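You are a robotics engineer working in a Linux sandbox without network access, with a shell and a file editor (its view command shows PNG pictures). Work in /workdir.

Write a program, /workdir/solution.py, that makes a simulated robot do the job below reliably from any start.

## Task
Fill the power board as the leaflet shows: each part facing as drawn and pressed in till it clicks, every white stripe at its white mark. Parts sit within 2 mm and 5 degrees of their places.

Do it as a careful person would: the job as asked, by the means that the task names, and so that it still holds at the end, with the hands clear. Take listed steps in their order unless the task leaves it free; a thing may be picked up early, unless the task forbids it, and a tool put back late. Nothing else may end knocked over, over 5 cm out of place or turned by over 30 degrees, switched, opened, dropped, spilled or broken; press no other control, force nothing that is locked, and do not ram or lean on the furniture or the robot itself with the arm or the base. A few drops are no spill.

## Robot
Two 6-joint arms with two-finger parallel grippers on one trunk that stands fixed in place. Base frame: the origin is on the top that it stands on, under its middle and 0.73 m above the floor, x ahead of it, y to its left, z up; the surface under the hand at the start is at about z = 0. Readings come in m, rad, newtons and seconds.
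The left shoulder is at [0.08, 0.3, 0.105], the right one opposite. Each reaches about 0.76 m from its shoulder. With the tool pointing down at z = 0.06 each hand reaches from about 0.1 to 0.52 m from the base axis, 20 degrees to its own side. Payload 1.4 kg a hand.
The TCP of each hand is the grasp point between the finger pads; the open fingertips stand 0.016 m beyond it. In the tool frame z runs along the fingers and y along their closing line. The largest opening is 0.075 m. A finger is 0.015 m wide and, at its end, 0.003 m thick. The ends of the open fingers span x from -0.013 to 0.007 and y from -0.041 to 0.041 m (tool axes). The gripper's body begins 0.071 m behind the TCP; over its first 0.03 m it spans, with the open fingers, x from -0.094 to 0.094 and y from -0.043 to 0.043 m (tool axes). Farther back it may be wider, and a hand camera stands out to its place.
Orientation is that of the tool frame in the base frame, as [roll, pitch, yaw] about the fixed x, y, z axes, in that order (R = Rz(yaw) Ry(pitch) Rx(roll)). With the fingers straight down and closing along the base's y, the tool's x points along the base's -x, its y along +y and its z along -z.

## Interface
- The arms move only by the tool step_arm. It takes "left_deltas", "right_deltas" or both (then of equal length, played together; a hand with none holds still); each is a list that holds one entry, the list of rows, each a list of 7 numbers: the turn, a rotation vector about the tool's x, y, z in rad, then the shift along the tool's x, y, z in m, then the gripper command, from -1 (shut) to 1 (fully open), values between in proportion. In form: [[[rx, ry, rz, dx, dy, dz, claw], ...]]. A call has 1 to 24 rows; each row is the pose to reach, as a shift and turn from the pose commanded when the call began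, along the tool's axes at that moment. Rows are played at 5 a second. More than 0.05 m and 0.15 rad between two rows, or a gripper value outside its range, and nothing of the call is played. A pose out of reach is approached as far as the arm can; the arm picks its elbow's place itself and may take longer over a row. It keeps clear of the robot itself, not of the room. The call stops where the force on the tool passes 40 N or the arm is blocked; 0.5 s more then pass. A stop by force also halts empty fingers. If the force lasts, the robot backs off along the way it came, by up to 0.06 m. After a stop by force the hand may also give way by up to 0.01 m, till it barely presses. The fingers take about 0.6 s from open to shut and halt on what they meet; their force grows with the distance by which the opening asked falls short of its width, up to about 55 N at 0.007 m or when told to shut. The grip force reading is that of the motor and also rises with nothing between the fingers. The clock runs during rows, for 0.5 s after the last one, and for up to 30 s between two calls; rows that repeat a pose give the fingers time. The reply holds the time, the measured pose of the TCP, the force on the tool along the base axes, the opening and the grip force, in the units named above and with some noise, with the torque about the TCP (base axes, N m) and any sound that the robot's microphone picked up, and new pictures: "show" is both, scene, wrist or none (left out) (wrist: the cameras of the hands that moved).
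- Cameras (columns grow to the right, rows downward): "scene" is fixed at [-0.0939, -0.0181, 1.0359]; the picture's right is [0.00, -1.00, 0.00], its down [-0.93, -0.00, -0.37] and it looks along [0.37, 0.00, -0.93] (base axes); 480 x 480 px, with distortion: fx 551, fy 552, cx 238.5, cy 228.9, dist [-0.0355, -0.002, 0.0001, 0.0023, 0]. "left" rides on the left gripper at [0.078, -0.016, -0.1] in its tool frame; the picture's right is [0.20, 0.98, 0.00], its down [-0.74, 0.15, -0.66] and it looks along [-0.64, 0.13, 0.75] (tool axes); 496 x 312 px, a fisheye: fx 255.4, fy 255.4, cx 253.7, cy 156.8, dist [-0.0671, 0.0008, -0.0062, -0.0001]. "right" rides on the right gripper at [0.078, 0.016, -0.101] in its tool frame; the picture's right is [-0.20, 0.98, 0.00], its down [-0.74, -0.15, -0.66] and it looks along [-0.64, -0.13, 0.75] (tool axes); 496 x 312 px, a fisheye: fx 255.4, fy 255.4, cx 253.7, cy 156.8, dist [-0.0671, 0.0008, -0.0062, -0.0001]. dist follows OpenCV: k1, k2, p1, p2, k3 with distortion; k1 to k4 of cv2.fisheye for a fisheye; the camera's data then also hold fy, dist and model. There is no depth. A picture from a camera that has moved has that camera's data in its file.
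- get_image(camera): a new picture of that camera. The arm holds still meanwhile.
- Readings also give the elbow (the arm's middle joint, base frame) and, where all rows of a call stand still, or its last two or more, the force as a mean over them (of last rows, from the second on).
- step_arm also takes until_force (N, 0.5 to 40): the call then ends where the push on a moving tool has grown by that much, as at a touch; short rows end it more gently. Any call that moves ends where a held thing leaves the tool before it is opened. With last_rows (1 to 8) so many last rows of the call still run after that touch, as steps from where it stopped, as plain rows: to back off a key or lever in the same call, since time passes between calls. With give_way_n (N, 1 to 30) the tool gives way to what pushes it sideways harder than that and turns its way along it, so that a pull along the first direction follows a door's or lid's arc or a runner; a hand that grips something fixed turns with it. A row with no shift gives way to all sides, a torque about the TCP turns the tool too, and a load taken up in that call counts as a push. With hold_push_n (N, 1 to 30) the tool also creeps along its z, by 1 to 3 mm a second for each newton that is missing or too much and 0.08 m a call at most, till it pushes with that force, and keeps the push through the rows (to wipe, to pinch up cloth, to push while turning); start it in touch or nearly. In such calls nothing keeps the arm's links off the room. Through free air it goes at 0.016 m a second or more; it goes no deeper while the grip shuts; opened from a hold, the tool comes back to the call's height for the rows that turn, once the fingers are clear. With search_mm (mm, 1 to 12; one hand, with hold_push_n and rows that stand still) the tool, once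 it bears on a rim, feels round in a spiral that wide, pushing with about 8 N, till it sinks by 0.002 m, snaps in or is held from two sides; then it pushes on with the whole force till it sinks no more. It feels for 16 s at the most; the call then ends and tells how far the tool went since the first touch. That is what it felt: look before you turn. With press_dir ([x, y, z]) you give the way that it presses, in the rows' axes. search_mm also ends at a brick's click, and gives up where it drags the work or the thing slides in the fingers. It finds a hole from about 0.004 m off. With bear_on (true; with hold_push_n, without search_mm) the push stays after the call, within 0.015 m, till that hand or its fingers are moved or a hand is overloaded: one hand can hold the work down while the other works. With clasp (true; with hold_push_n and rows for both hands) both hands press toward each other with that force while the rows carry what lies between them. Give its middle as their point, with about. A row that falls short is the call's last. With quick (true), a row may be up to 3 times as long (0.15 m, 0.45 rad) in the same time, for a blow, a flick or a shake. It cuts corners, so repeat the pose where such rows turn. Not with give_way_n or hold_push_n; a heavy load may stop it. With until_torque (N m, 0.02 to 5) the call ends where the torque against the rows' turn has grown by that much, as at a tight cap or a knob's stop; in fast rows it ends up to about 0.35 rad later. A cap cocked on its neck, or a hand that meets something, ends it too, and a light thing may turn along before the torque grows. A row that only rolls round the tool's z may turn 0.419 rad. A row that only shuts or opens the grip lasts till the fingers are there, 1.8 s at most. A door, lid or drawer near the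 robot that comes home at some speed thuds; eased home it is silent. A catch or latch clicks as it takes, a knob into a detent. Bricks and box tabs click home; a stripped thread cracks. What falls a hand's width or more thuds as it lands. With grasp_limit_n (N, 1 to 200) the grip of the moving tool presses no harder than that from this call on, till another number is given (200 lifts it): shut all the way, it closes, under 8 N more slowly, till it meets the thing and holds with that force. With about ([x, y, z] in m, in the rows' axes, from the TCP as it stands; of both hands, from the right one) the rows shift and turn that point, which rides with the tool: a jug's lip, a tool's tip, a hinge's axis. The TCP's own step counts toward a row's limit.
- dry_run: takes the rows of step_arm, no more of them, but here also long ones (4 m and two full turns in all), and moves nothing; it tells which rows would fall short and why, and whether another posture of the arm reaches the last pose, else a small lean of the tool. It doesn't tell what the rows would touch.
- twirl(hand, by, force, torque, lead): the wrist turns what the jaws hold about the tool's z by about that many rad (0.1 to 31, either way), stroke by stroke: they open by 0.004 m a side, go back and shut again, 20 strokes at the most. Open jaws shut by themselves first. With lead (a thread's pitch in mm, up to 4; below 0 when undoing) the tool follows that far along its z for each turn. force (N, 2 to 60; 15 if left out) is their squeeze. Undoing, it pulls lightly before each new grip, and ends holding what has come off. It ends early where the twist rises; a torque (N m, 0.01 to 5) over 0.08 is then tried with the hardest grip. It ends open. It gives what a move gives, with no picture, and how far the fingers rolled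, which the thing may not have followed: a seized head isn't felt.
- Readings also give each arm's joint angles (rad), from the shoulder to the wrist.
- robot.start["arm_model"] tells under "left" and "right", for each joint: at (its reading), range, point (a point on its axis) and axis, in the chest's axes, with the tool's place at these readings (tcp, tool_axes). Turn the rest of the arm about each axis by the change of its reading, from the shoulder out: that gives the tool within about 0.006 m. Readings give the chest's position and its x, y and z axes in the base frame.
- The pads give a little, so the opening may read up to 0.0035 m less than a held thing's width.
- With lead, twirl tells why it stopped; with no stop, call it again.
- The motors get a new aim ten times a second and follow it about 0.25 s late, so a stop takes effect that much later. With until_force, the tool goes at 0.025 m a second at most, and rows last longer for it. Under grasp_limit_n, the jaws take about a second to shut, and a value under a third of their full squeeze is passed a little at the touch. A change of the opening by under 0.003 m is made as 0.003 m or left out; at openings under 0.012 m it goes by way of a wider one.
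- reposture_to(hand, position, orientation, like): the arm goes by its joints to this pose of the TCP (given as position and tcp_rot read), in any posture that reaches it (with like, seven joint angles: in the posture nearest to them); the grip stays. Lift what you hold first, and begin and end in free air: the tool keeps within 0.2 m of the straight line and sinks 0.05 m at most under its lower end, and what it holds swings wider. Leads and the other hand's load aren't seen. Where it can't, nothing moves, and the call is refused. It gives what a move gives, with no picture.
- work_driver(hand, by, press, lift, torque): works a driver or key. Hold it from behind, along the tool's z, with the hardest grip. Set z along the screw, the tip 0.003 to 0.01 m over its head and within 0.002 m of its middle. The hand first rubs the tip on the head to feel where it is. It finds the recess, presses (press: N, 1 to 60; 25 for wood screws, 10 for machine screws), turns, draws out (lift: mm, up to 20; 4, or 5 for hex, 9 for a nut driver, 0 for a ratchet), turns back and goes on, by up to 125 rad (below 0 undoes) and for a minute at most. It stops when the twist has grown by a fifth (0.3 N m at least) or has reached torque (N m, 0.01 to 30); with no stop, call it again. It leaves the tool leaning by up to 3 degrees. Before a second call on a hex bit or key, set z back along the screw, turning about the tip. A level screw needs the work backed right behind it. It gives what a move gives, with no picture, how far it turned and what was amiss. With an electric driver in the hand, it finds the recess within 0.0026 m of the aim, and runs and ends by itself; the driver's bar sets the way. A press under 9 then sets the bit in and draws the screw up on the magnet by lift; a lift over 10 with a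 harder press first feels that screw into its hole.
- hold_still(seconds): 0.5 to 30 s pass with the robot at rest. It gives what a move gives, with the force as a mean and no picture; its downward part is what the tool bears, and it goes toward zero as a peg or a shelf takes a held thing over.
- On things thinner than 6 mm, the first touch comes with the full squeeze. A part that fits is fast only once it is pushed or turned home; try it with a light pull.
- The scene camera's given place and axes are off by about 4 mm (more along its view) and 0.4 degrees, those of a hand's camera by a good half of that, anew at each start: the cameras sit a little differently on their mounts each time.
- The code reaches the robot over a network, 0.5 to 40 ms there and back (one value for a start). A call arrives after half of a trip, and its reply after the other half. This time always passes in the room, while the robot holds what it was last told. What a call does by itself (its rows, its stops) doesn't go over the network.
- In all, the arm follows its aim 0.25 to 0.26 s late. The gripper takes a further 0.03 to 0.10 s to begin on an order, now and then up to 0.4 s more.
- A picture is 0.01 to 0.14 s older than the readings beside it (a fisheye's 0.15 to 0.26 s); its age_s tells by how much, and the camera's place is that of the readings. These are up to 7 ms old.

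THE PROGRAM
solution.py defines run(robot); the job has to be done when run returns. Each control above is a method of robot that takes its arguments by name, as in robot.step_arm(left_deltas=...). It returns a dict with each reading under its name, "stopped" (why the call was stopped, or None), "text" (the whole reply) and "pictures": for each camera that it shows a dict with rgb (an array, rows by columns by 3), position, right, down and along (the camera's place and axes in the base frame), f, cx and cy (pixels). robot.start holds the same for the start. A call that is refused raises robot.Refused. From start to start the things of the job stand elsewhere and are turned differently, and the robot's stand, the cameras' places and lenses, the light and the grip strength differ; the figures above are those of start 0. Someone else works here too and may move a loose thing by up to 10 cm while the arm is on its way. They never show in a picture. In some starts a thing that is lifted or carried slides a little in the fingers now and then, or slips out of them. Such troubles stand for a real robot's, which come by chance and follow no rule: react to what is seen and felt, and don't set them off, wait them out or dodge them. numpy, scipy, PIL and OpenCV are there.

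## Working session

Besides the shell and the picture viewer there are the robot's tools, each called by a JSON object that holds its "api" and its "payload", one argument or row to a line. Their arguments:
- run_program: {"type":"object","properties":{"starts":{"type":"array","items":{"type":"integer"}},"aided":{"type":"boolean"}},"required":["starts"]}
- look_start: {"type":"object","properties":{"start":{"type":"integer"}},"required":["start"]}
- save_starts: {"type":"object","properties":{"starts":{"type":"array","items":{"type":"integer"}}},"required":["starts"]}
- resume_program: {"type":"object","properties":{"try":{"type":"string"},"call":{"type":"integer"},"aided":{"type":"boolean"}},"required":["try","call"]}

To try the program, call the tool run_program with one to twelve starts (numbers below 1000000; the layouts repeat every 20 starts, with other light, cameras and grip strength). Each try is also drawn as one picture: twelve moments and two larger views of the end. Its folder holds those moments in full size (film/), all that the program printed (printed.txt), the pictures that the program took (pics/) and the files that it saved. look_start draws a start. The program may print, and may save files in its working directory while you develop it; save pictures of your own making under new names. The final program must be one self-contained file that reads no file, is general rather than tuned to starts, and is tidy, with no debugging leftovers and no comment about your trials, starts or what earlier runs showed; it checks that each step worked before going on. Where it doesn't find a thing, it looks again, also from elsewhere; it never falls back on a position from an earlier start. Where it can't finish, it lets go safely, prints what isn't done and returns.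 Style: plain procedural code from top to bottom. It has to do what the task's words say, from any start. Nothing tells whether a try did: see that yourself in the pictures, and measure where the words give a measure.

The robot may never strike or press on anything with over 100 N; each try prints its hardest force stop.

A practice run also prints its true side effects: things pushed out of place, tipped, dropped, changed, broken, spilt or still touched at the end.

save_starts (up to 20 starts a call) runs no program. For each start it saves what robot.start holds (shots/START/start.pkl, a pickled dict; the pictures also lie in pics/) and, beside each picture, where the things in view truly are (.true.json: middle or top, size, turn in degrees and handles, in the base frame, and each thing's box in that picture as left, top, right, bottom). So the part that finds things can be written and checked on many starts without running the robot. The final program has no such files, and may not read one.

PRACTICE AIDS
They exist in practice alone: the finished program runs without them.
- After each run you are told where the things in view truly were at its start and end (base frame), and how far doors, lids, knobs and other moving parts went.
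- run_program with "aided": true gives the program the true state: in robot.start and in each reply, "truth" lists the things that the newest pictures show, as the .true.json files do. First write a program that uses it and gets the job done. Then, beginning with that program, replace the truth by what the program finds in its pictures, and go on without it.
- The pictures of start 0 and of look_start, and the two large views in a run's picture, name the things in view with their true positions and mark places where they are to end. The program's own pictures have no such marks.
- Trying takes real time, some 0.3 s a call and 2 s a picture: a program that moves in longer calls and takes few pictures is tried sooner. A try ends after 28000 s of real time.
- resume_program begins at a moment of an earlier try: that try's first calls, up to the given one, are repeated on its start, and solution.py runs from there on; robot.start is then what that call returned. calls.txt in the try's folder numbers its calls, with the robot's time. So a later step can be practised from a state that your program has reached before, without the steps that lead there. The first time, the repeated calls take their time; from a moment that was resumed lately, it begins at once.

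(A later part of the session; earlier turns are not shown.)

{"api": "run_program", "payload": {
  "starts": [160,161,163,165,166,167,169,174],
  "aided": true
}}

```text
start 160: the program ran to its end; ended at 1683 s after 1122 calls; force stops 0; side effects: none; picture: runs/039_start160/film.png
truly, at the start (base frame, m): striped capacitor middle [0.519, 0.27, 0.018], turned 100.0 degrees; striped capacitor middle [0.243, 0.341, 0.018], turned -178.0 degrees; striped capacitor middle [0.388, 0.305, 0.018], turned 48.0 degrees; board relay middle [0.465, 0.085, 0.008], turned -165.0 degrees; board relay middle [0.235, 0.142, 0.008], turned -107.0 degrees; ring choke middle [0.47, -0.06, 0.008], turned -154.0 degrees; finned rectifier middle [0.359, -0.29, 0.016], turned 151.0 degrees; board transformer middle [0.496, -0.326, 0.022], turned 3.0 degrees; terminal block middle [0.163, -0.032, 0.008], turned 64.0 degrees; cartridge fuse middle [0.206, -0.041, 0.005], turned 95.0 degrees; cartridge fuse middle [0.135, -0.192, 0.005], turned 118.0 degrees; control card middle [0.166, -0.116, 0.006], turned -45.0 degrees; gas nozzle middle [0.36, 0.4, 0.039], turned -90.0 degrees; pink parts pad middle [0.363, 0.187, 0.006], turned -94.0 degrees; grey parts pad middle [0.35, -0.205, 0.011], turned -90.0 degrees; fan housing middle [0.36, -0.405, 0.021], turned -90.0 degrees
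truly, at the end (base frame, m): striped capacitor middle [0.399, -0.007, 0.043], turned -90.0 degrees; striped capacitor middle [0.399, 0.083, 0.043], turned -90.0 degrees; striped capacitor middle [0.399, 0.038, 0.043], turned -90.0 degrees; board relay middle [0.297, 0.044, 0.029], turned -90.0 degrees; board relay middle [0.297, 0.087, 0.029], turned -90.0 degrees; ring choke middle [0.348, 0.008, 0.034], turned -89.0 degrees; finned rectifier middle [0.4, -0.072, 0.038], turned -90.0 degrees; board transformer middle [0.346, 0.075, 0.037], turned -90.0 degrees; terminal block middle [0.295, -0.078, 0.028], turned -91.0 degrees; cartridge fuse middle [0.316, -0.011, 0.029], turned 90.0 degrees; cartridge fuse middle [0.289, -0.012, 0.029], turned 90.0 degrees; control card middle [0.337, -0.066, 0.044], turned -90.0 degrees; gas nozzle middle [0.36, 0.4, 0.039], turned -90.0 degrees; copper contact tip middle [0.26, 0.455, 0.021], turned -90.0 degrees; fan housing middle [0.36, -0.405, 0.021], turned -90.0 degrees; push rivet middle [0.24, -0.417, 0.014], turned -90.0 degrees
True S12+14 126.3
0 fus E0.8 E0.9 Pl top 12N Il2 97s 
1 fus Pr top 12N Ir3 59s 
2 rel E1.0 lose-rel E0.0(76/180) S12+1 E1.1 Pl Hl 12N Ir2 182s 
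3 rel Pl Hl 17N Ir1 76s 
4 ter E1.1 Pr Hr 17N Il2 106s 
5 cho E1.1 Pr Hr 12N Il3 111s 
6 tra E1.0 Pr Hr blk blk blk blk blk blk blk blk Il!8 12N Il2 273s 
7 con E1.0 Pr Hr 7N Il1 89s 
8 rec E1.0 Pr Hr 17N Il1 84s 
skipped 9
10 cap E1.3 E1.4 E1.4(5/0) Pl Hl 17N Ir1 123s 
11 cap Pl Hl 17N Ir2 116s 
CHECK False 8 [5.1, 5.4, 3.4, 5.6, 2.5, 4.1, 5.6, 1.5, 3.0, 2.7, 7.4, -3.7] lose-cap 62s
9 cap S4+1 E1.3 Pl? Pl Hl? Hl 17N Ir1 160s 
CHECK True 2 [2.0, 1.0, 1.4, 1.7, 0.6, 0.9, 1.1, 0.7, 0.8, 1.1, 1.8, 0.4] 15s
VERDICT ALL OK
ways 0.035:116/70/2 0.027:0/1/1 0.02:0/1/0 cpu9
t1683 cpu179 mem569

start 161: the program ran to its end; ended at 2465 s after 1677 calls; force stops 0; side effects: none; picture: runs/039_start161/film.png
truly, at the start (base frame, m): striped capacitor middle [0.246, 0.125, 0.018], turned -151.0 degrees; striped capacitor middle [0.405, 0.138, 0.018], turned -82.0 degrees; striped capacitor middle [0.5, -0.094, 0.018], turned -42.0 degrees; board relay middle [0.242, -0.255, 0.008], turned 117.0 degrees; board relay middle [0.113, -0.045, 0.008], turned -50.0 degrees; ring choke middle [0.173, -0.254, 0.008], turned -97.0 degrees; finned rectifier middle [0.499, -0.508, 0.013], turned -16.0 degrees; board transformer middle [0.323, -0.488, 0.019], turned -5.0 degrees; terminal block middle [0.195, -0.341, 0.008], turned 57.0 degrees; cartridge fuse middle [0.476, -0.147, 0.005], turned 34.0 degrees; cartridge fuse middle [0.224, -0.148, 0.005], turned 156.0 degrees; control card middle [0.463, -0.294, 0.006], turned 154.0 degrees; gas nozzle middle [0.36, 0.2, 0.039], turned -90.0 degrees; grey parts pad middle [0.35, -0.405, 0.011], turned -90.0 degrees; copper contact tip middle [0.26, 0.255, 0.021], turned -90.0 degrees; contact tip rack middle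 [0.26, 0.255, 0.006], turned -90.0 degrees
truly, at the end (base frame, m): striped capacitor middle [0.399, -0.207, 0.043], turned -90.0 degrees; striped capacitor middle [0.399, -0.117, 0.043], turned -90.0 degrees; striped capacitor middle [0.399, -0.162, 0.043], turned -90.0 degrees; board relay middle [0.297, -0.156, 0.029], turned -90.0 degrees; board relay middle [0.297, -0.113, 0.029], turned -90.0 degrees; ring choke middle [0.348, -0.192, 0.034], turned 90.0 degrees; finned rectifier middle [0.194, -0.273, 0.023], turned 113.0 degrees; board transformer middle [0.346, -0.125, 0.037], turned -90.0 degrees; terminal block middle [0.295, -0.278, 0.028], turned -90.0 degrees; cartridge fuse middle [0.316, -0.212, 0.029], turned 90.0 degrees; cartridge fuse middle [0.289, -0.213, 0.029], turned 90.0 degrees; control card middle [0.337, -0.266, 0.044], turned -90.0 degrees; gas diffuser middle [0.26, 0.4, 0.011], turned -90.0 degrees; grey parts pad middle [0.35, -0.405, 0.011], turned -90.0 degrees; push rivet middle [0.24, -0.572, 0.014], turned -90.0 degrees; copper contact tip middle [0.26, 0.255, 0.021], turned -90.0 degrees
True S12+14(rec525/130) 129.9
0 fus E1.1 E0.8 Pr top 17N Ir1 86s 
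1 fus Pr top 12N Ir1 54s 
2 rel E1.0 E0.9 Pl Hl 17N Ir1 105s 
3 rel Pr Hr 17N Il1 82s 
4 ter E1.1 Pr Hr Hl 17N Ir1 125s 
5 cho E0.9 Pr Hr Il! Hl Hr Il! Dl? E1.1 Pr 17N Ir1 230s 
6 tra E1.3 Pr Hr 12N Il2 105s 
7 con E1.1 Pr Hr Hl 7N Ir1 111s 
8 rec lose-rec E0.0(525/130) S12+1 E1.1(9/180) Pr? Pr Hr Hl Ir!8 Ir!8 449s FAILED
9 cap E1.2 E1.3 E1.4 Pl Hl 17N Ir1 152s 
skipped 10
11 cap Pl Hl 17N Ir1 88s 
CHECK False 8 [7.8, 7.2, 4.3, 3.0, 5.8, 3.7, 4.3, 5.6, 3.6, 3.4, -3.4] lose-cap 69s
8 rec S4+2(rec206/111) lose-rec E0.0(206/111) S12+1 E0.9 Pr Ir!8 Ir!8 458s FAILED
10 cap E1.1 Pr Hr Hl 17N Ir3 174s 
CHECK False 1 [1.1, 1.2, 1.1, 0.5, 0.9, 0.6, 0.9, 0.9, 0.5, 0.4, 0.3] 9s
VERDICT 8rec:d206z-15a-157t0
ways 0.035:89/149/2 0.027:0/1/1 0.02:0/1/0 cpu14
t2465 cpu241 mem566

start 163: the program ran to its end; ended at 1608 s after 1011 calls; force stops 0; side effects: none; picture: runs/039_start163/film.png
truly, at the start (base frame, m): striped capacitor middle [0.474, 0.431, 0.018], turned -116.0 degrees; striped capacitor middle [0.475, 0.177, 0.018], turned -20.0 degrees; striped capacitor middle [0.198, 0.132, 0.018], turned 17.0 degrees; board relay middle [0.492, 0.24, 0.008], turned -151.0 degrees; board relay middle [0.391, 0.406, 0.008], turned -13.0 degrees; ring choke middle [0.454, 0.106, 0.008], turned -69.0 degrees; finned rectifier middle [0.254, -0.202, 0.013], turned 176.0 degrees; board transformer middle [0.087, -0.094, 0.022], turned -114.0 degrees; terminal block middle [0.223, 0.049, 0.008], turned -114.0 degrees; cartridge fuse middle [0.276, -0.035, 0.005], turned 11.0 degrees; cartridge fuse middle [0.218, 0.229, 0.005], turned -70.0 degrees; control card middle [0.394, -0.132, 0.018], turned 123.0 degrees; fan housing middle [0.36, -0.305,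 0.021], turned -90.0 degrees; pink parts pad middle [0.35, 0.305, 0.006], turned -90.0 degrees; push rivet middle [0.24, -0.272, 0.014], turned -90.0 degrees; push rivet middle [0.24, -0.317, 0.014], turned -90.0 degrees
truly, at the end (base frame, m): striped capacitor middle [0.399, 0.138, 0.043], turned -90.0 degrees; striped capacitor middle [0.399, 0.093, 0.043], turned -90.0 degrees; striped capacitor middle [0.399, 0.183, 0.043], turned -90.0 degrees; board relay middle [0.297, 0.187, 0.029], turned -90.0 degrees; board relay middle [0.297, 0.144, 0.029], turned -90.0 degrees; ring choke middle [0.348, 0.108, 0.034], turned 90.0 degrees; finned rectifier middle [0.4, 0.028, 0.038], turned -90.0 degrees; board transformer middle [0.346, 0.175, 0.037], turned -90.0 degrees; terminal block middle [0.295, 0.022, 0.028], turned -90.0 degrees; cartridge fuse middle [0.289, 0.088, 0.029], turned 90.0 degrees; cartridge fuse middle [0.316, 0.088, 0.029], turned -90.0 degrees; control card middle [0.337, 0.034, 0.044], turned -90.0 degrees; push rivet middle [0.24, -0.407, 0.014], turned -90.0 degrees; push rivet middle [0.24, -0.362, 0.014], turned -90.0 degrees; shaft cap middle [0.27, -0.49, 0.006], turned -90.0 degrees; rivet rack middle [0.24, -0.34, 0.008], turned -90.0 degrees
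True S12+14 118.8
0 fus E0.9 E0.9 Pl top 12N Il1 87s 
1 fus Gr? E1.0 Pl top 12N Il1 83s 
2 rel E0.9 E1.0 Pl Hl 17N Ir1 94s 
3 rel Pl Hl 17N Ir1 74s 
4 ter E1.1(2/8) Pr Hr 17N Il1 94s 
5 cho E1.0 Pl Hl blk 12N Ir2 103s 
6 tra E1.1 Pr Hr 12N Il1 86s 
7 con E1.3 Pr Hr 12N Il1 80s 
skipped 8
9 cap E1.2 E1.4 lose-cap E0.0(78/1) S12+2(rec416/73)-rec E1.4 Pr? Pr Hr 17N Il1 220s 
10 cap Pl? Pl Hl 17N Ir1 92s 
11 cap Gl? E1.2 Pl Hl 17N Ir1 124s 
CHECK False 8 [5.3, 6.3, 4.8, 4.9, 5.2, 2.5, 3.2, 3.2, 3.6, 3.5, -3.6, 3.2] lose-rec 65s
8 rec S4+1(rec428/179) E0.6(426/90) Pl? E0.7(409/175) Gl? lose-rec E0.0(432/79) S12+1 E0.9 Pr Hr 17N Il1 264s 
CHECK True 2 [1.8, 2.7, 2.6, 1.1, 1.4, 0.6, 0.5, 1.5, 0.9, 1.2, 1.0, 0.5] 19s
VERDICT ALL OK
ways 0.035:133/78/0 0.027:0/0/0 0.02:0/0/0 cpu9
t1608 cpu217 mem554

start 165: the program ran to its end; ended at 1536 s after 989 calls; force stops 0; side effects: none; picture: runs/039_start165/film.png
truly, at the start (base frame, m): striped capacitor middle [0.2, 0.14, 0.018], turned -99.0 degrees; striped capacitor middle [0.503, 0.092, 0.018], turned 127.0 degrees; striped capacitor middle [0.348, 0.305, 0.018], turned 139.0 degrees; board relay middle [0.509, 0.267, 0.008], turned -119.0 degrees; board relay middle [0.471, 0.019, 0.008], turned -179.0 degrees; ring choke middle [0.258, 0.147, 0.028], turned -118.0 degrees; finned rectifier middle [0.16, -0.22, 0.013], turned -138.0 degrees; board transformer middle [0.462, -0.305, 0.022], turned -134.0 degrees; terminal block middle [0.209, 0.0, 0.008], turned -141.0 degrees; cartridge fuse middle [0.255, 0.023, 0.005], turned 88.0 degrees; cartridge fuse middle [0.382, -0.302, 0.005], turned -40.0 degrees; control card middle [0.183, -0.091, 0.006], turned 166.0 degrees; gas nozzle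 middle [0.36, 0.4, 0.039], turned -90.0 degrees; pink parts pad middle [0.346, 0.207, 0.006], turned -93.0 degrees; grey parts pad middle [0.35, -0.205, 0.011], turned -90.0 degrees; fan housing middle [0.36, -0.405, 0.021], turned -90.0 degrees
truly, at the end (base frame, m): striped capacitor middle [0.399, 0.038, 0.043], turned -90.0 degrees; striped capacitor middle [0.399, 0.083, 0.043], turned -90.0 degrees; striped capacitor middle [0.399, -0.007, 0.043], turned -90.0 degrees; board relay middle [0.297, 0.044, 0.029], turned -90.0 degrees; board relay middle [0.297, 0.087, 0.029], turned -90.0 degrees; ring choke middle [0.348, 0.008, 0.034], turned 89.0 degrees; finned rectifier middle [0.4, -0.072, 0.038], turned -90.0 degrees; board transformer middle [0.346, 0.075, 0.037], turned -91.0 degrees; terminal block middle [0.295, -0.078, 0.028], turned -91.0 degrees; cartridge fuse middle [0.289, -0.012, 0.029], turned 90.0 degrees; cartridge fuse middle [0.316, -0.012, 0.029], turned -90.0 degrees; control card middle [0.337, -0.066, 0.044], turned -90.0 degrees; gas nozzle middle [0.36, 0.4, 0.039], turned -90.0 degrees; copper contact tip middle [0.26, 0.455, 0.021], turned -90.0 degrees; push rivet middle [0.24, -0.417, 0.014], turned -90.0 degrees; fan housing middle [0.36, -0.405, 0.021], turned -90.0 degrees
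True S12+14 130.5
0 fus E1.0 E0.8 Pr top 12N Ir1 101s 
1 fus Pl top 12N Il2 61s 
2 rel E1.1(2/180) E1.0 Pr Hr 17N Il1 106s 
3 rel Pl? Pl Hl 17N Ir1 80s 
4 ter E1.2 Pl Hl 17N Ir1 84s 
5 cho E1.0 pull Pl Hl Hr 30N Il3 178s 
6 tra E1.2 Pr Hr 12N Il1 103s 
7 con E1.1 Pr Hr 7N Il1 85s 
8 rec E1.0 Pl Hl 17N Ir1 111s 
skipped 9
10 cap E1.4 E1.4 E1.3 Pr? Pr Hr? Hr 17N Il1 151s 
11 cap Pl? Pl Hl? Hl 22N Ir1 118s 
CHECK False 8 [8.0, 6.0, 4.3, 2.0, 6.0, 3.7, 2.7, 5.5, 0.9, 3.9, 4.3, -3.1] lose-cap 70s
9 cap S4+1 E1.0 Pl Hl blk 17N Ir2 140s 
CHECK True 2 [2.5, 2.0, 2.4, 1.3, 1.5, 0.7, 0.4, 0.8, 0.6, 1.3, 1.4, 0.8] 15s
VERDICT ALL OK
ways 0.035:96/80/0 0.027:0/0/0 0.02:0/0/0 cpu9
t1536 cpu186 mem573

start 166: the program ran to its end; ended at 1452 s after 934 calls; force stops 0; side effects: none; picture: runs/039_start166/film.png
truly, at the start (base frame, m): striped capacitor middle [0.452, 0.396, 0.018], turned 0.0 degrees; striped capacitor middle [0.504, 0.302, 0.017], turned -33.0 degrees; striped capacitor middle [0.165, 0.146, 0.018], turned -11.0 degrees; board relay middle [0.186, 0.098, 0.008], turned -143.0 degrees; board relay middle [0.165, 0.349, 0.008], turned 100.0 degrees; ring choke middle [0.326, 0.384, 0.013], turned -28.0 degrees; finned rectifier middle [0.107, -0.111, 0.013], turned 18.0 degrees; board transformer middle [0.46, 0.041, 0.022], turned -88.0 degrees; terminal block middle [0.529, -0.162, 0.008], turned 23.0 degrees; cartridge fuse middle [0.242, 0.0, 0.005], turned 8.0 degrees; cartridge fuse middle [0.466, -0.222, 0.005], turned 109.0 degrees; control card middle [0.159, -0.187, 0.006], turned 2.0 degrees; fan housing middle [0.36, -0.305, 0.021], turned -90.0 degrees; pink parts pad middle [0.35, 0.305, 0.006], turned -90.0 degrees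; push rivet middle [0.24, -0.272, 0.014], turned -90.0 degrees; push rivet middle [0.24, -0.317, 0.014], turned -90.0 degrees
truly, at the end (base frame, m): striped capacitor middle [0.399, 0.138, 0.043], turned -90.0 degrees; striped capacitor middle [0.399, 0.093, 0.043], turned -90.0 degrees; striped capacitor middle [0.399, 0.183, 0.043], turned -90.0 degrees; board relay middle [0.297, 0.187, 0.029], turned -90.0 degrees; board relay middle [0.297, 0.144, 0.029], turned -90.0 degrees; ring choke middle [0.348, 0.108, 0.034], turned 90.0 degrees; finned rectifier middle [0.4, 0.028, 0.038], turned -89.0 degrees; board transformer middle [0.346, 0.175, 0.037], turned -90.0 degrees; terminal block middle [0.295, 0.022, 0.028], turned -90.0 degrees; cartridge fuse middle [0.289, 0.089, 0.029], turned 90.0 degrees; cartridge fuse middle [0.316, 0.088, 0.029], turned 90.0 degrees; control card middle [0.337, 0.034, 0.044], turned -90.0 degrees; push rivet middle [0.24, -0.407, 0.014], turned -90.0 degrees; gas nozzle middle [0.36, 0.5, 0.039], turned -90.0 degrees; push rivet middle [0.24, -0.362, 0.014], turned -90.0 degrees; shaft cap middle [0.27, -0.49, 0.006], turned -90.0 degrees
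True S12+14 127.6
0 fus E1.0 E0.9 Pr top 26N Ir3 112s 
1 fus Pl Dl? E0.9 Pl top 12N Il1 92s 
2 rel E1.0(1/179) E1.2 Pr Hr 17N Il1 101s 
3 rel Pl? Pl Hl Hr 17N Il1 104s 
4 ter E1.0 Pr Hr 17N Il1 89s 
5 cho E1.0(1/10) Pl Hl 12N Ir2 95s 
skipped 6
7 con E1.2 Pr Hr 7N Il1 84s 
8 rec E0.9 Pr Hr 17N Il1 89s 
9 cap E1.4 E1.1 E1.2 Pr Hr 22Nt Il1 135s 
10 cap Pl Hl! Hl 22N Ir1 101s 
11 cap Pl? Pl Hl blk 22Nt Ir2 110s 
CHECK False 8 [9.1, 8.5, 5.5, 2.8, 5.5, 2.1, 4.1, 3.0, 1.0, 4.9, 3.6, -5.0] lose-tra 61s
6 tra S4+1(tra14/171) E1.2 Pr Hr 17N Il2 140s 
CHECK True 1 [1.2, 1.2, 1.2, 0.4, 0.7, 0.2, 0.5, 0.2, 0.4, 0.7, 0.7, 0.7] 8s
VERDICT ALL OK
ways 0.035:95/69/3 0.027:0/2/1 0.02:0/0/2 cpu8
t1452 cpu169 mem582

start 167: the program ran to its end; ended at 1730 s after 1113 calls; force stops 0; side effects: none; picture: runs/039_start167/film.png
truly, at the start (base frame, m): striped capacitor middle [0.429, 0.21, 0.018], turned -15.0 degrees; striped capacitor middle [0.253, 0.058, 0.018], turned -98.0 degrees; striped capacitor middle [0.201, 0.033, 0.018], turned -114.0 degrees; board relay middle [0.471, -0.011, 0.008], turned 9.0 degrees; board relay middle [0.184, 0.163, 0.008], turned -83.0 degrees; ring choke middle [0.349, 0.208, 0.008], turned -89.0 degrees; finned rectifier middle [0.478, -0.091, 0.013], turned 121.0 degrees; board transformer middle [0.242, -0.07, 0.022], turned 28.0 degrees; terminal block middle [0.461, -0.396, 0.008], turned -51.0 degrees; cartridge fuse middle [0.473, -0.16, 0.005], turned -133.0 degrees; cartridge fuse middle [0.154, -0.228, 0.005], turned 118.0 degrees; control card middle [0.438, -0.283, 0.018], turned 21.0 degrees; gas nozzle middle [0.36, 0.3, 0.039], turned -90.0 degrees; grey parts pad middle [0.337, -0.297, 0.011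], turned -90.0 degrees; copper contact tip middle [0.26, 0.355, 0.021], turned -90.0 degrees; contact tip rack middle [0.26, 0.355, 0.006], turned -90.0 degrees
truly, at the end (base frame, m): striped capacitor middle [0.399, -0.062, 0.043], turned -90.0 degrees; striped capacitor middle [0.399, -0.017, 0.043], turned -90.0 degrees; striped capacitor middle [0.399, -0.107, 0.043], turned -90.0 degrees; board relay middle [0.297, -0.056, 0.029], turned -90.0 degrees; board relay middle [0.297, -0.013, 0.029], turned -90.0 degrees; ring choke middle [0.348, -0.092, 0.034], turned -89.0 degrees; finned rectifier middle [0.4, -0.172, 0.038], turned -90.0 degrees; board transformer middle [0.346, -0.025, 0.037], turned -90.0 degrees; terminal block middle [0.295, -0.178, 0.028], turned -91.0 degrees; cartridge fuse middle [0.316, -0.112, 0.029], turned -90.0 degrees; cartridge fuse middle [0.289, -0.112, 0.029], turned 90.0 degrees; control card middle [0.337, -0.166, 0.044], turned -90.0 degrees; copper contact tip middle [0.26, 0.355, 0.021], turned -90.0 degrees; push rivet middle [0.24, -0.472, 0.014], turned -90.0 degrees; contact tip rack middle [0.26, 0.355, 0.006], turned -90.0 degrees; fan housing middle [0.36, -0.505, 0.021], turned -90.0 degrees
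True S12+14 156.2
0 fus E0.9 E1.1 Pr top 12N Ir1 90s 
1 fus Pr top 12N Ir1 52s 
2 rel E1.1(0/177) E1.2 Pl? Pl Hl 17N Ir1 109s 
3 rel Pl Hl 17N Ir1 90s 
4 ter E1.0 Pr Hr 17N Il1 118s 
5 cho E1.1 Pl Hl 17N Ir3 117s 
6 tra E1.1 Pl Hl 17N Ir1 100s 
skipped 7
8 rec E1.3 Pr Hr Hl 17N Ir2 152s 
9 cap E1.4 E1.3(6/0) E1.2 Pr Hr 17N Il1 135s 
10 cap Pl Hl 17N Ir1 88s 
11 cap Pl? Pl Hl? Hl blk blk blk blk blk blk blk blk Ir!8 17N Ir2 212s 
CHECK False 8 [5.3, 7.1, 8.4, 5.6, 2.4, 3.6, 1.3, 4.5, 3.4, 4.2, 4.4, -3.7] lose-con 72s
7 con S4+1 E1.2 Pr Hr blk blk Il!8 12N Il2 216s 
CHECK True 2 [2.2, 1.2, 1.1, 1.5, 1.0, 0.9, 1.0, 1.6, 0.4, 1.0, 1.1, 0.3] 20s
VERDICT ALL OK
ways 0.035:73/99/2 0.027:0/1/1 0.02:0/1/1 cpu10
t1730 cpu183 mem567

start 169: the program ran to its end; ended at 1603 s after 1037 calls; force stops 0; side effects: none; picture: runs/039_start169/film.png
truly, at the start (base frame, m): striped capacitor middle [0.532, 0.284, 0.018], turned 168.0 degrees; striped capacitor middle [0.247, 0.049, 0.018], turned -72.0 degrees; striped capacitor middle [0.504, 0.003, 0.018], turned 141.0 degrees; board relay middle [0.337, 0.322, 0.008], turned -23.0 degrees; board relay middle [0.209, 0.289, 0.008], turned -97.0 degrees; ring choke middle [0.253, -0.053, 0.008], turned -4.0 degrees; finned rectifier middle [0.468, -0.099, 0.013], turned -36.0 degrees; board transformer middle [0.486, -0.174, 0.016], turned -99.0 degrees; terminal block middle [0.093, -0.095, 0.008], turned 96.0 degrees; cartridge fuse middle [0.49, -0.252, 0.005], turned -106.0 degrees; cartridge fuse middle [0.167, 0.166, 0.005], turned 77.0 degrees; control card middle [0.175, -0.171, 0.006], turned -140.0 degrees; gas nozzle middle [0.36, 0.4, 0.039], turned -90.0 degrees; pink parts pad middle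 [0.35, 0.205, 0.006], turned -90.0 degrees; grey parts pad middle [0.35, -0.205, 0.011], turned -90.0 degrees; fan housing middle [0.36, -0.405, 0.021], turned -90.0 degrees
truly, at the end (base frame, m): striped capacitor middle [0.4, -0.007, 0.043], turned -90.0 degrees; striped capacitor middle [0.399, 0.038, 0.043], turned -90.0 degrees; striped capacitor middle [0.399, 0.083, 0.043], turned -90.0 degrees; board relay middle [0.297, 0.044, 0.029], turned -90.0 degrees; board relay middle [0.297, 0.087, 0.029], turned -90.0 degrees; ring choke middle [0.348, 0.008, 0.034], turned 90.0 degrees; finned rectifier middle [0.4, -0.072, 0.038], turned -89.0 degrees; board transformer middle [0.346, 0.075, 0.037], turned -91.0 degrees; terminal block middle [0.295, -0.078, 0.028], turned -91.0 degrees; cartridge fuse middle [0.289, -0.012, 0.029], turned -90.0 degrees; cartridge fuse middle [0.316, -0.012, 0.029], turned 90.0 degrees; control card middle [0.337, -0.066, 0.044], turned -90.0 degrees; gas nozzle middle [0.36, 0.4, 0.039], turned -90.0 degrees; copper contact tip middle [0.26, 0.455, 0.021], turned -90.0 degrees; push rivet middle [0.24, -0.417, 0.014], turned -90.0 degrees; fan housing middle [0.36, -0.405, 0.021], turned -90.0 degrees
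True S12+14 135.8
0 fus E0.9 E0.8 Pl top 12N Il2 99s 
1 fus Pr top 12N Ir5 75s 
2 rel E0.9 E1.0 Pl Hl 17N Ir1 111s 
skipped 3
4 ter E1.0 Pr Hr 17N Il1 94s 
5 cho E1.0 Gr? E1.1 Pl Hl Hr Hl 17N Ir1 186s 
6 tra E1.2 Pr Hr 17N Il2 115s 
7 con E1.2 Pl Hl 7N Ir1 90s 
8 rec E1.3 Pr Hr 17N Il3 122s 
9 cap E1.4(5/0) E1.4 E1.2 Pr Hr 17N Il1 153s 
10 cap Pl Hl 17N Ir1 89s 
11 cap Pl? Pl Hl 17N Ir1 95s 
CHECK False 8 [9.7, 4.7, 2.0, 5.3, 2.1, 2.7, 3.3, 6.0, 1.7, 4.0, 3.5, -3.9] lose-rel 55s
3 rel S4+1 E1.1(1/179) Pl? Pl Hl! Hl! Hl 17N Ir1 163s 
CHECK True 2 [1.2, 1.1, 1.9, 1.6, 0.8, 0.7, 0.3, 0.7, 1.1, 1.1, 1.1, 1.3] 16s
VERDICT ALL OK
ways 0.035:89/89/2 0.027:0/1/1 0.02:0/0/2 cpu10
t1602 cpu179 mem558

start 174: the program ran to its end; ended at 1804 s after 1191 calls; force stops 0; side effects: none; picture: runs/039_start174/film.png
truly, at the start (base frame, m): striped capacitor middle [0.444, 0.237, 0.018], turned -40.0 degrees; striped capacitor middle [0.157, -0.07, 0.018], turned 85.0 degrees; striped capacitor middle [0.452, 0.031, 0.022], turned -58.0 degrees; board relay middle [0.327, 0.215, 0.008], turned 173.0 degrees; board relay middle [0.487, -0.065, 0.008], turned -119.0 degrees; ring choke middle [0.419, 0.128, 0.026], turned 44.0 degrees; finned rectifier middle [0.513, -0.367, 0.013], turned -78.0 degrees; board transformer middle [0.501, -0.141, 0.022], turned 89.0 degrees; terminal block middle [0.123, -0.173, 0.008], turned 117.0 degrees; cartridge fuse middle [0.219, -0.114, 0.005], turned -32.0 degrees; cartridge fuse middle [0.353, -0.415, 0.005], turned -154.0 degrees; control card middle [0.176, -0.28, 0.006], turned -159.0 degrees; gas nozzle middle [0.36, 0.3, 0.039], turned -90.0 degrees; grey parts pad middle [0.35, -0.305, 0.011], turned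 -90.0 degrees; copper contact tip middle [0.26, 0.355, 0.021], turned -90.0 degrees; contact tip rack middle [0.26, 0.355, 0.006], turned -90.0 degrees
truly, at the end (base frame, m): striped capacitor middle [0.399, -0.062, 0.043], turned -90.0 degrees; striped capacitor middle [0.399, -0.017, 0.043], turned -90.0 degrees; striped capacitor middle [0.399, -0.107, 0.043], turned -90.0 degrees; board relay middle [0.297, -0.013, 0.029], turned -90.0 degrees; board relay middle [0.297, -0.056, 0.029], turned -90.0 degrees; ring choke middle [0.348, -0.092, 0.034], turned -89.0 degrees; finned rectifier middle [0.4, -0.172, 0.038], turned -90.0 degrees; board transformer middle [0.346, -0.025, 0.037], turned -90.0 degrees; terminal block middle [0.295, -0.178, 0.028], turned -91.0 degrees; cartridge fuse middle [0.289, -0.112, 0.029], turned -90.0 degrees; cartridge fuse middle [0.316, -0.112, 0.029], turned -90.0 degrees; control card middle [0.337, -0.166, 0.044], turned -90.0 degrees; copper contact tip middle [0.26, 0.355, 0.021], turned -90.0 degrees; push rivet middle [0.24, -0.472, 0.014], turned -90.0 degrees; contact tip rack middle [0.26, 0.355, 0.006], turned -90.0 degrees; fan housing middle [0.36, -0.505, 0.021], turned -90.0 degrees
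True S12+14 153.7
0 fus E1.1 E0.9 Pr? lose-fus E0.0(110/23) S12+1 E1.0 Pr top 22N Ir1 216s 
1 fus Pr Dr? E1.1 Pr top 12N Ir1 97s 
2 rel E1.2 E1.0 Pl Hl 17N Ir1 115s 
3 rel Pr Hr 17N Il1 93s 
4 ter E1.1 Pr Hr 17N Il1 84s 
5 cho E1.1 blk pull! Pl! lose-cho E0.0(65/102) S12+1 E1.0(1/171) Pl Hl 17N Ir1 257s 
6 tra E0.9 Pr Hr Il? Hl Hr 17N Il1 194s 
7 con E1.4 Pr Hr blk 7N Il2 108s 
8 rec E1.0 Pr Hr Hl 17N Ir1 122s 
9 cap E1.4 E1.0 E1.4 Pr Hr 17N Il2 139s 
10 cap Pl Hl 17N Ir1 98s 
11 cap Pl Hl 17N Ir2 108s 
CHECK True 2 [2.1, 2.3, 2.2, 0.7, 1.1, 0.7, 0.5, 1.5, 0.9, 1.1, 0.7, 0.9] 16s
VERDICT ALL OK
ways 0.035:75/126/1 0.027:0/1/0 0.02:0/0/0 cpu11
t1804 cpu188 mem554
```

```bash
cd /workdir; cp lib.py solution.py
```

```text
(no output)
```

```bash
cd /workdir; cp lib.py v/lib_039.py; awk '/^FILL 8/,/^FILL 9/' runs/039_start161/trace.txt | grep -v "^    " | cut -c1-170 | awk '/^INSERT/{n++} n==0 && /fit#|=>|way (left|right) [0-9]+ /{print} n==1{print}' | head -120
```

```text
=> E0.0(525/130) [7,-696,18] [ 0.  -6.8 -0.3 -6.8]
  fit#116 examine
=> S12+1
=> E1.1(9/180) [502,-515,17] [  0.  -11.8  -2.  -11.8]
  fit#117 examine
 way left 0 None
 way right 1628 13.0 twice w50 hold5.8 take w50 hold6.0
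  fit#118 recti s0.92 t[-179.8,-0.6,1.9] d[-4.1,4.8,-1.9] [0.0,-12.0,-1.68,-12.0] true[0,2,-2]y-16t90
=> Pr?
 way left 0 None
 way right 1710 12.6 twice w50 hold5.9 take w50 hold7.0
  fit#119 recti s0.84 t[-0.4,2.4,0.4] d[0.5,1.5,-0.7] [0.0,-12.0,-4.93,-12.0] true[-1,1,-1]y-16t90
  fit#120 recti s0.88 t[-0.1,1.1,-0.7] d[-0.4,-0.3,-0.2] [0.0,-12.0,-8.35,-12.0] true[0,1,-1]y-16t90
  fit#121 recti s0.92 t[0.1,-0.4,0.4] d[0.0,0.8,1.7] [0.0,-12.0,-9.61,-12.0] true[-1,0,-1]y-16t89
=> Pr
 way right 1 11.8 twice w49 hold5.0 take w50 hold5.6
  fit#122 recti s0.95 t[0.1,-0.4,0.4] d[-0.1,-0.2,0.1] [0.0,-12.0,-11.93,-12.0] true[0,1,0]y-11t160
  fit#123 recti s0.97 t[0.0,-0.4,-0.1] d[0.5,0.6,0.4] [0.0,-12.0,-12.0,-12.0] true[0,0,-1]y-11t159
  fit#124 recti s0.96 t[0.2,-0.4,-0.0] d[0.5,0.6,0.3]  true[0,0,-1]y-11t160
  fit#125 recti s0.82 t[0.5,-0.7,-0.1] d[0.2,-0.2,0.6] [0.0,-12.0,-12.0,-12.0] true[0,-1,-2]y-11t160
=> Hr
 way left 1 6.0 over w49 hold5.0 take w20 hold5.9
  fit#126 recti s0.92 t[0.6,0.6,-0.0] d[0.0,-0.4,-0.0] [0.0,-12.0,-12.0,-12.0] true[0,-1,-1]y-163t55
  fit#127 recti s1.03 t[-0.4,0.6,0.1] d[-0.6,-0.2,1.0] [0.0,-12.0,-12.0,-12.0] true[0,0,-2]y-163t55
  fit#128 recti s1.03 t[-0.0,-1.0,0.1] d[-0.4,0.3,-0.2]  true[0,0,-1]y-163t55
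  fit#129 recti s0.70 t[0.7,1.6,0.2] d[-4.5,-0.6,-0.6] [0.0,-12.0,-11.51,-12.0] true[6,1,-1]y-163t55
=> Hl
 way right 1 1.6 direct w19 hold5.0
INSERT right rectifier 1243.7
   way right 0.035 3 travel/reach/insert
  view#198 right m6 hold_look/insert
  fit#130 recti s0.38 t[-0.1,0.8,-0.4] d[-0.6,-0.2,0.4] [0.0,-12.0,-10.78,-12.0] true[1,5,-1]y-90t1
   way left 0.035 3 travel/watch/insert
 watch True [-54,245,151] angle 87.9 cpu0.7
  view#199 right m2 hold_look/insert
  view#200 left m26 hold_look/insert
  fit#131 recti s0.60 t[1.5,1.2,-0.7] d[-0.6,2.4,-2.5] [0.0,-12.0,-10.02,-12.0] true[0,3,2]y-89t1
 aim [0.0,0.0,-0.0,0.3]
  view#201 right m2 hold_look/seek_and_press
  view#202 left m24 hold_look/seek_and_press
  fit#132 recti s0.67 t[-0.1,0.2,-0.7] d[-0.2,-0.0,0.1]  true[0,4,2]y-89t2
 landed [-2.5,-0.6,2.8,-10.1] tilt [-5,21]
  view#203 right m1 hold_look/press
  view#204 left m23 hold_look/press
  fit#133 recti s0.47 t[-0.8,0.1,0.2] d[0.1,-1.2,1.4]  true[1,3,1]y-89t2
 pressed [-2.8,-0.3,3.2,-3.5] tilt [-12,26]
 aim [0.1,-0.1,-1.1,-0.8]
  view#205 right m1 hold_look/seek_and_press
  view#206 left m27 hold_look/seek_and_press
  fit#134 recti s0.66 t[0.8,-0.4,0.5] d[0.1,1.0,-1.1]  true[0,4,2]y-88t1
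 landed [1.4,1.6,2.7,17.5] tilt [16,1]
  view#207 right m1 hold_look/press
  view#208 left m27 hold_look/press
  fit#135 recti s0.47 t[-0.5,-0.6,-0.7] d[0.2,-0.7,0.7]  true[0,3,2]y-88t1
 pressed [1.4,2.1,2.1,8.8] tilt [13,-9]
 aim [0.0,0.1,-0.5,-3.9]
  view#209 right m1 hold_look/seek_and_press
  view#210 left m27 hold_look/seek_and_press
  fit#136 recti s0.69 t[0.9,0.1,0.4] d[-0.1,1.0,-0.9]  true[0,4,2]y-89t1
 landed [0.8,1.7,2.6,6.8] tilt [18,8]
  view#211 right m1 hold_look/press
  view#212 left m22 hold_look/press
  fit#137 recti s0.45 t[-0.8,-0.4,-0.5] d[0.2,-1.1,1.1]  true[0,3,2]y-89t1
 pressed [0.6,1.9,2.7,0.2] tilt [10,6]
 aim [0.2,0.1,-1.5,-2.3]
  view#213 right m1 hold_look/seek_and_press
  view#214 left m23 hold_look/seek_and_press
  fit#138 recti s0.66 t[0.8,0.3,0.5] d[-0.1,1.0,-1.0]  true[0,3,2]y-89t1
 landed [1.2,0.8,2.5,0.2] tilt [14,7]
  view#215 right m1 hold_look/press
  view#216 left m23 hold_look/press
  fit#139 recti s0.46 t[-0.6,-0.2,-0.4] d[0.2,-1.0,1.2]  true[0,3,2]y-89t1
 pressed [0.9,1.3,2.8,-1.9] tilt [9,5]
 aim [-0.2,0.1,-1.5,-2.0]
  view#217 right m1 hold_look/seek_and_press
  view#218 left m24 hold_look/seek_and_press
  fit#140 recti s0.69 t[0.7,0.3,0.7] d[-0.2,1.0,-1.2]  true[-1,4,2]y-89t1
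 landed [0.7,1.1,2.5,10.3] tilt [13,10]
  view#219 right m1 hold_look/press
  view#220 left m21 hold_look/press
  fit#141 recti s0.63 t[-0.3,-0.5,-0.7] d[0.3,-0.6,0.7]  true[0,4,2]y-89t1
 pressed [0.4,1.0,2.2,-3.8] tilt [14,5]
 aim [0.1,-0.4,-2.1,0.7]
  view#221 right m1 hold_look/seek_and_press
  view#222 left m21 hold_look/seek_and_press
  fit#142 recti s0.65 t[1.1,-0.4,0.3] d[0.1,0.9,-0.9]  true[0,3,2]y-89t1
 landed [1.2,0.1,2.2,1.6] tilt [19,-2]
  view#223 right m1 hold_look/press
  view#224 left m21 hold_look/press
  fit#143 recti s0.60 t[-0.6,-0.1,-0.3] d[0.1,-1.3,1.6]  true[0,2,2]y-89t1
 pressed [0.7,0.8,2.6,-1.6] tilt [13,-1]
 aim [-0.2,0.1,-1.5,-2.0]
  view#225 right m1 hold_look/seek_and_press
  view#226 left m25 hold_look/seek_and_press
  fit#144 recti s0.68 t[0.8,0.1,0.5] d[-0.1,1.3,-1.5]  true[0,3,2]y-89t1
 landed [0.5,0.8,2.6,-1.5] tilt [11,4]
  view#227 right m1 hold_look/press
  view#228 left m21 hold_look/press
  fit#145 recti s0.63 t[-0.5,0.0,-0.3] d[0.0,-1.0,1.2]  true[0,3,2]y-89t1
 pressed [0.2,1.5,2.7,-2.3] tilt [8,8]
 aim [-0.0,-0.4,0.3,-2.3]
  view#229 right m1 hold_look/seek_and_press
  view#230 left m25 hold_look/seek_and_press
  fit#146 recti s0.66 t[0.5,0.4,0.5] d[-0.1,1.0,-1.2]  true[0,3,2]y-89t2
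 landed [-0.9,-0.2,2.7,1.6] tilt [7,17]
  view#231 right m1 hold_look/press
  view#232 left m22 hold_look/press
  fit#147 recti s0.67 t[-0.4,-0.1,0.2] d[0.0,-1.1,1.4]  true[0,2,2]y-89t2
 pressed [-1.1,0.6,3.0,7.4] tilt [4,16]
=> Ir!8
 way right 1 9.4 direct w19 hold5.0
```

```bash
cd /workdir; cat fv.py | head -40; python fv.py 039_161 128-133; grep -n "rectifier" src/05_shapes.py src/50_grasps.py
```

```text
# python fv.py RUN_START [full] i j-k ...  : crops of logged fits;  vN = whole view N
from lib import *
import pickle,sys,show,glob
def loads(path,keep=None):
    out=[]
    with open(path,'rb') as f:
        while f.peek(1):
            d=pickle.load(f); out.append(d if keep is None or len(out) in keep else None)
            if keep is not None and len(out)>max(keep): break
    return out
def crop(v,f,size=300,full=False,dots=True):
    m=model_of(f['kind']); C=inverse(v['camera'])
    px=project(v['lens'],carry(C@f['P'],m.corners)); c=(px.min(0)+px.max(0))/2; h=max(np.ptp(px,axis=0).max()/2*1.5,30)
    if full: h=110
    k=size/(2*h); M=np.array([[-k,0,k*(c[0]+h)],[0,-k,k*(c[1]+h)]])
    im=cv2.warpAffine(v['rgb'],M,(size,size),flags=cv2.INTER_CUBIC); im=(255*(im/255)**.75).astype(np.uint8)
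    sh=showing_edges(m,inverse(C@f['P'])[:3,3])
    for q in project(v['lens'],carry(C@f['P'],m.edge[sh]))@M[:,:2].T+M[:,2]:
        if dots: cv2.circle(im,np.round(q).clip(-9,999).astype(int),1,(255,0,255),-1)
    return im
if __name__=='__main__':
    ims=[]; full=False; dots=True; size=240
    for a in sys.argv[1:]:
        if a=='full': full=True; size=400
        elif a=='big': size=400
        elif a=='bare': dots=not dots
        elif '_' in a: d='runs/'+a.replace('_','_start'); F=loads(d+'/fits.pkl')
        elif a[0]=='v': ims.append(loads(d+'/views.pkl',[int(a[1:])])[-1]['rgb'][::-1,::-1]); size=400
        else:
            I=[i for i in (range(int(a.split('-')[0]),int(a.split('-')[1])+1) if '-' in a else [int(a)]) if i<len(F)]; V=loads(d+'/views.pkl',[F[i]['n'] for i in I])
            for i in I:
                im=crop(V[F[i]['n']],F[i],size,full,dots); cv2.putText(im,f"{i} {F[i]['tag'][-14:]} {F[i]['score']:.2f}",(2,12),0,.42,(255,255,0)); ims.append(im)
    show.sheet(ims,3 if size>300 else 5,'a')
src/05_shapes.py:45:    "rectifier": [box("metal", (-6, -2), (-25, 25), (0, 40)), box("black", (-11, -6), (-15, 15), (0, 24)), rod("metal", 0, (0, 12), 2.8, (-12.4, -11), 8),
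src/05_shapes.py:123:    model.paint[(kind == "rectifier") & ((model.skin_shown > 0).mean(0) < 0.22) & (model.skin[:, 0] > -0.0021)] = list(PAINTS).index("groove")
src/50_grasps.py:14:    "rectifier": [(0, 20, (4, 0, 32), (0, 25, 8)), (1, 50, (4, 0, 20), (10, 0, 20))],
```

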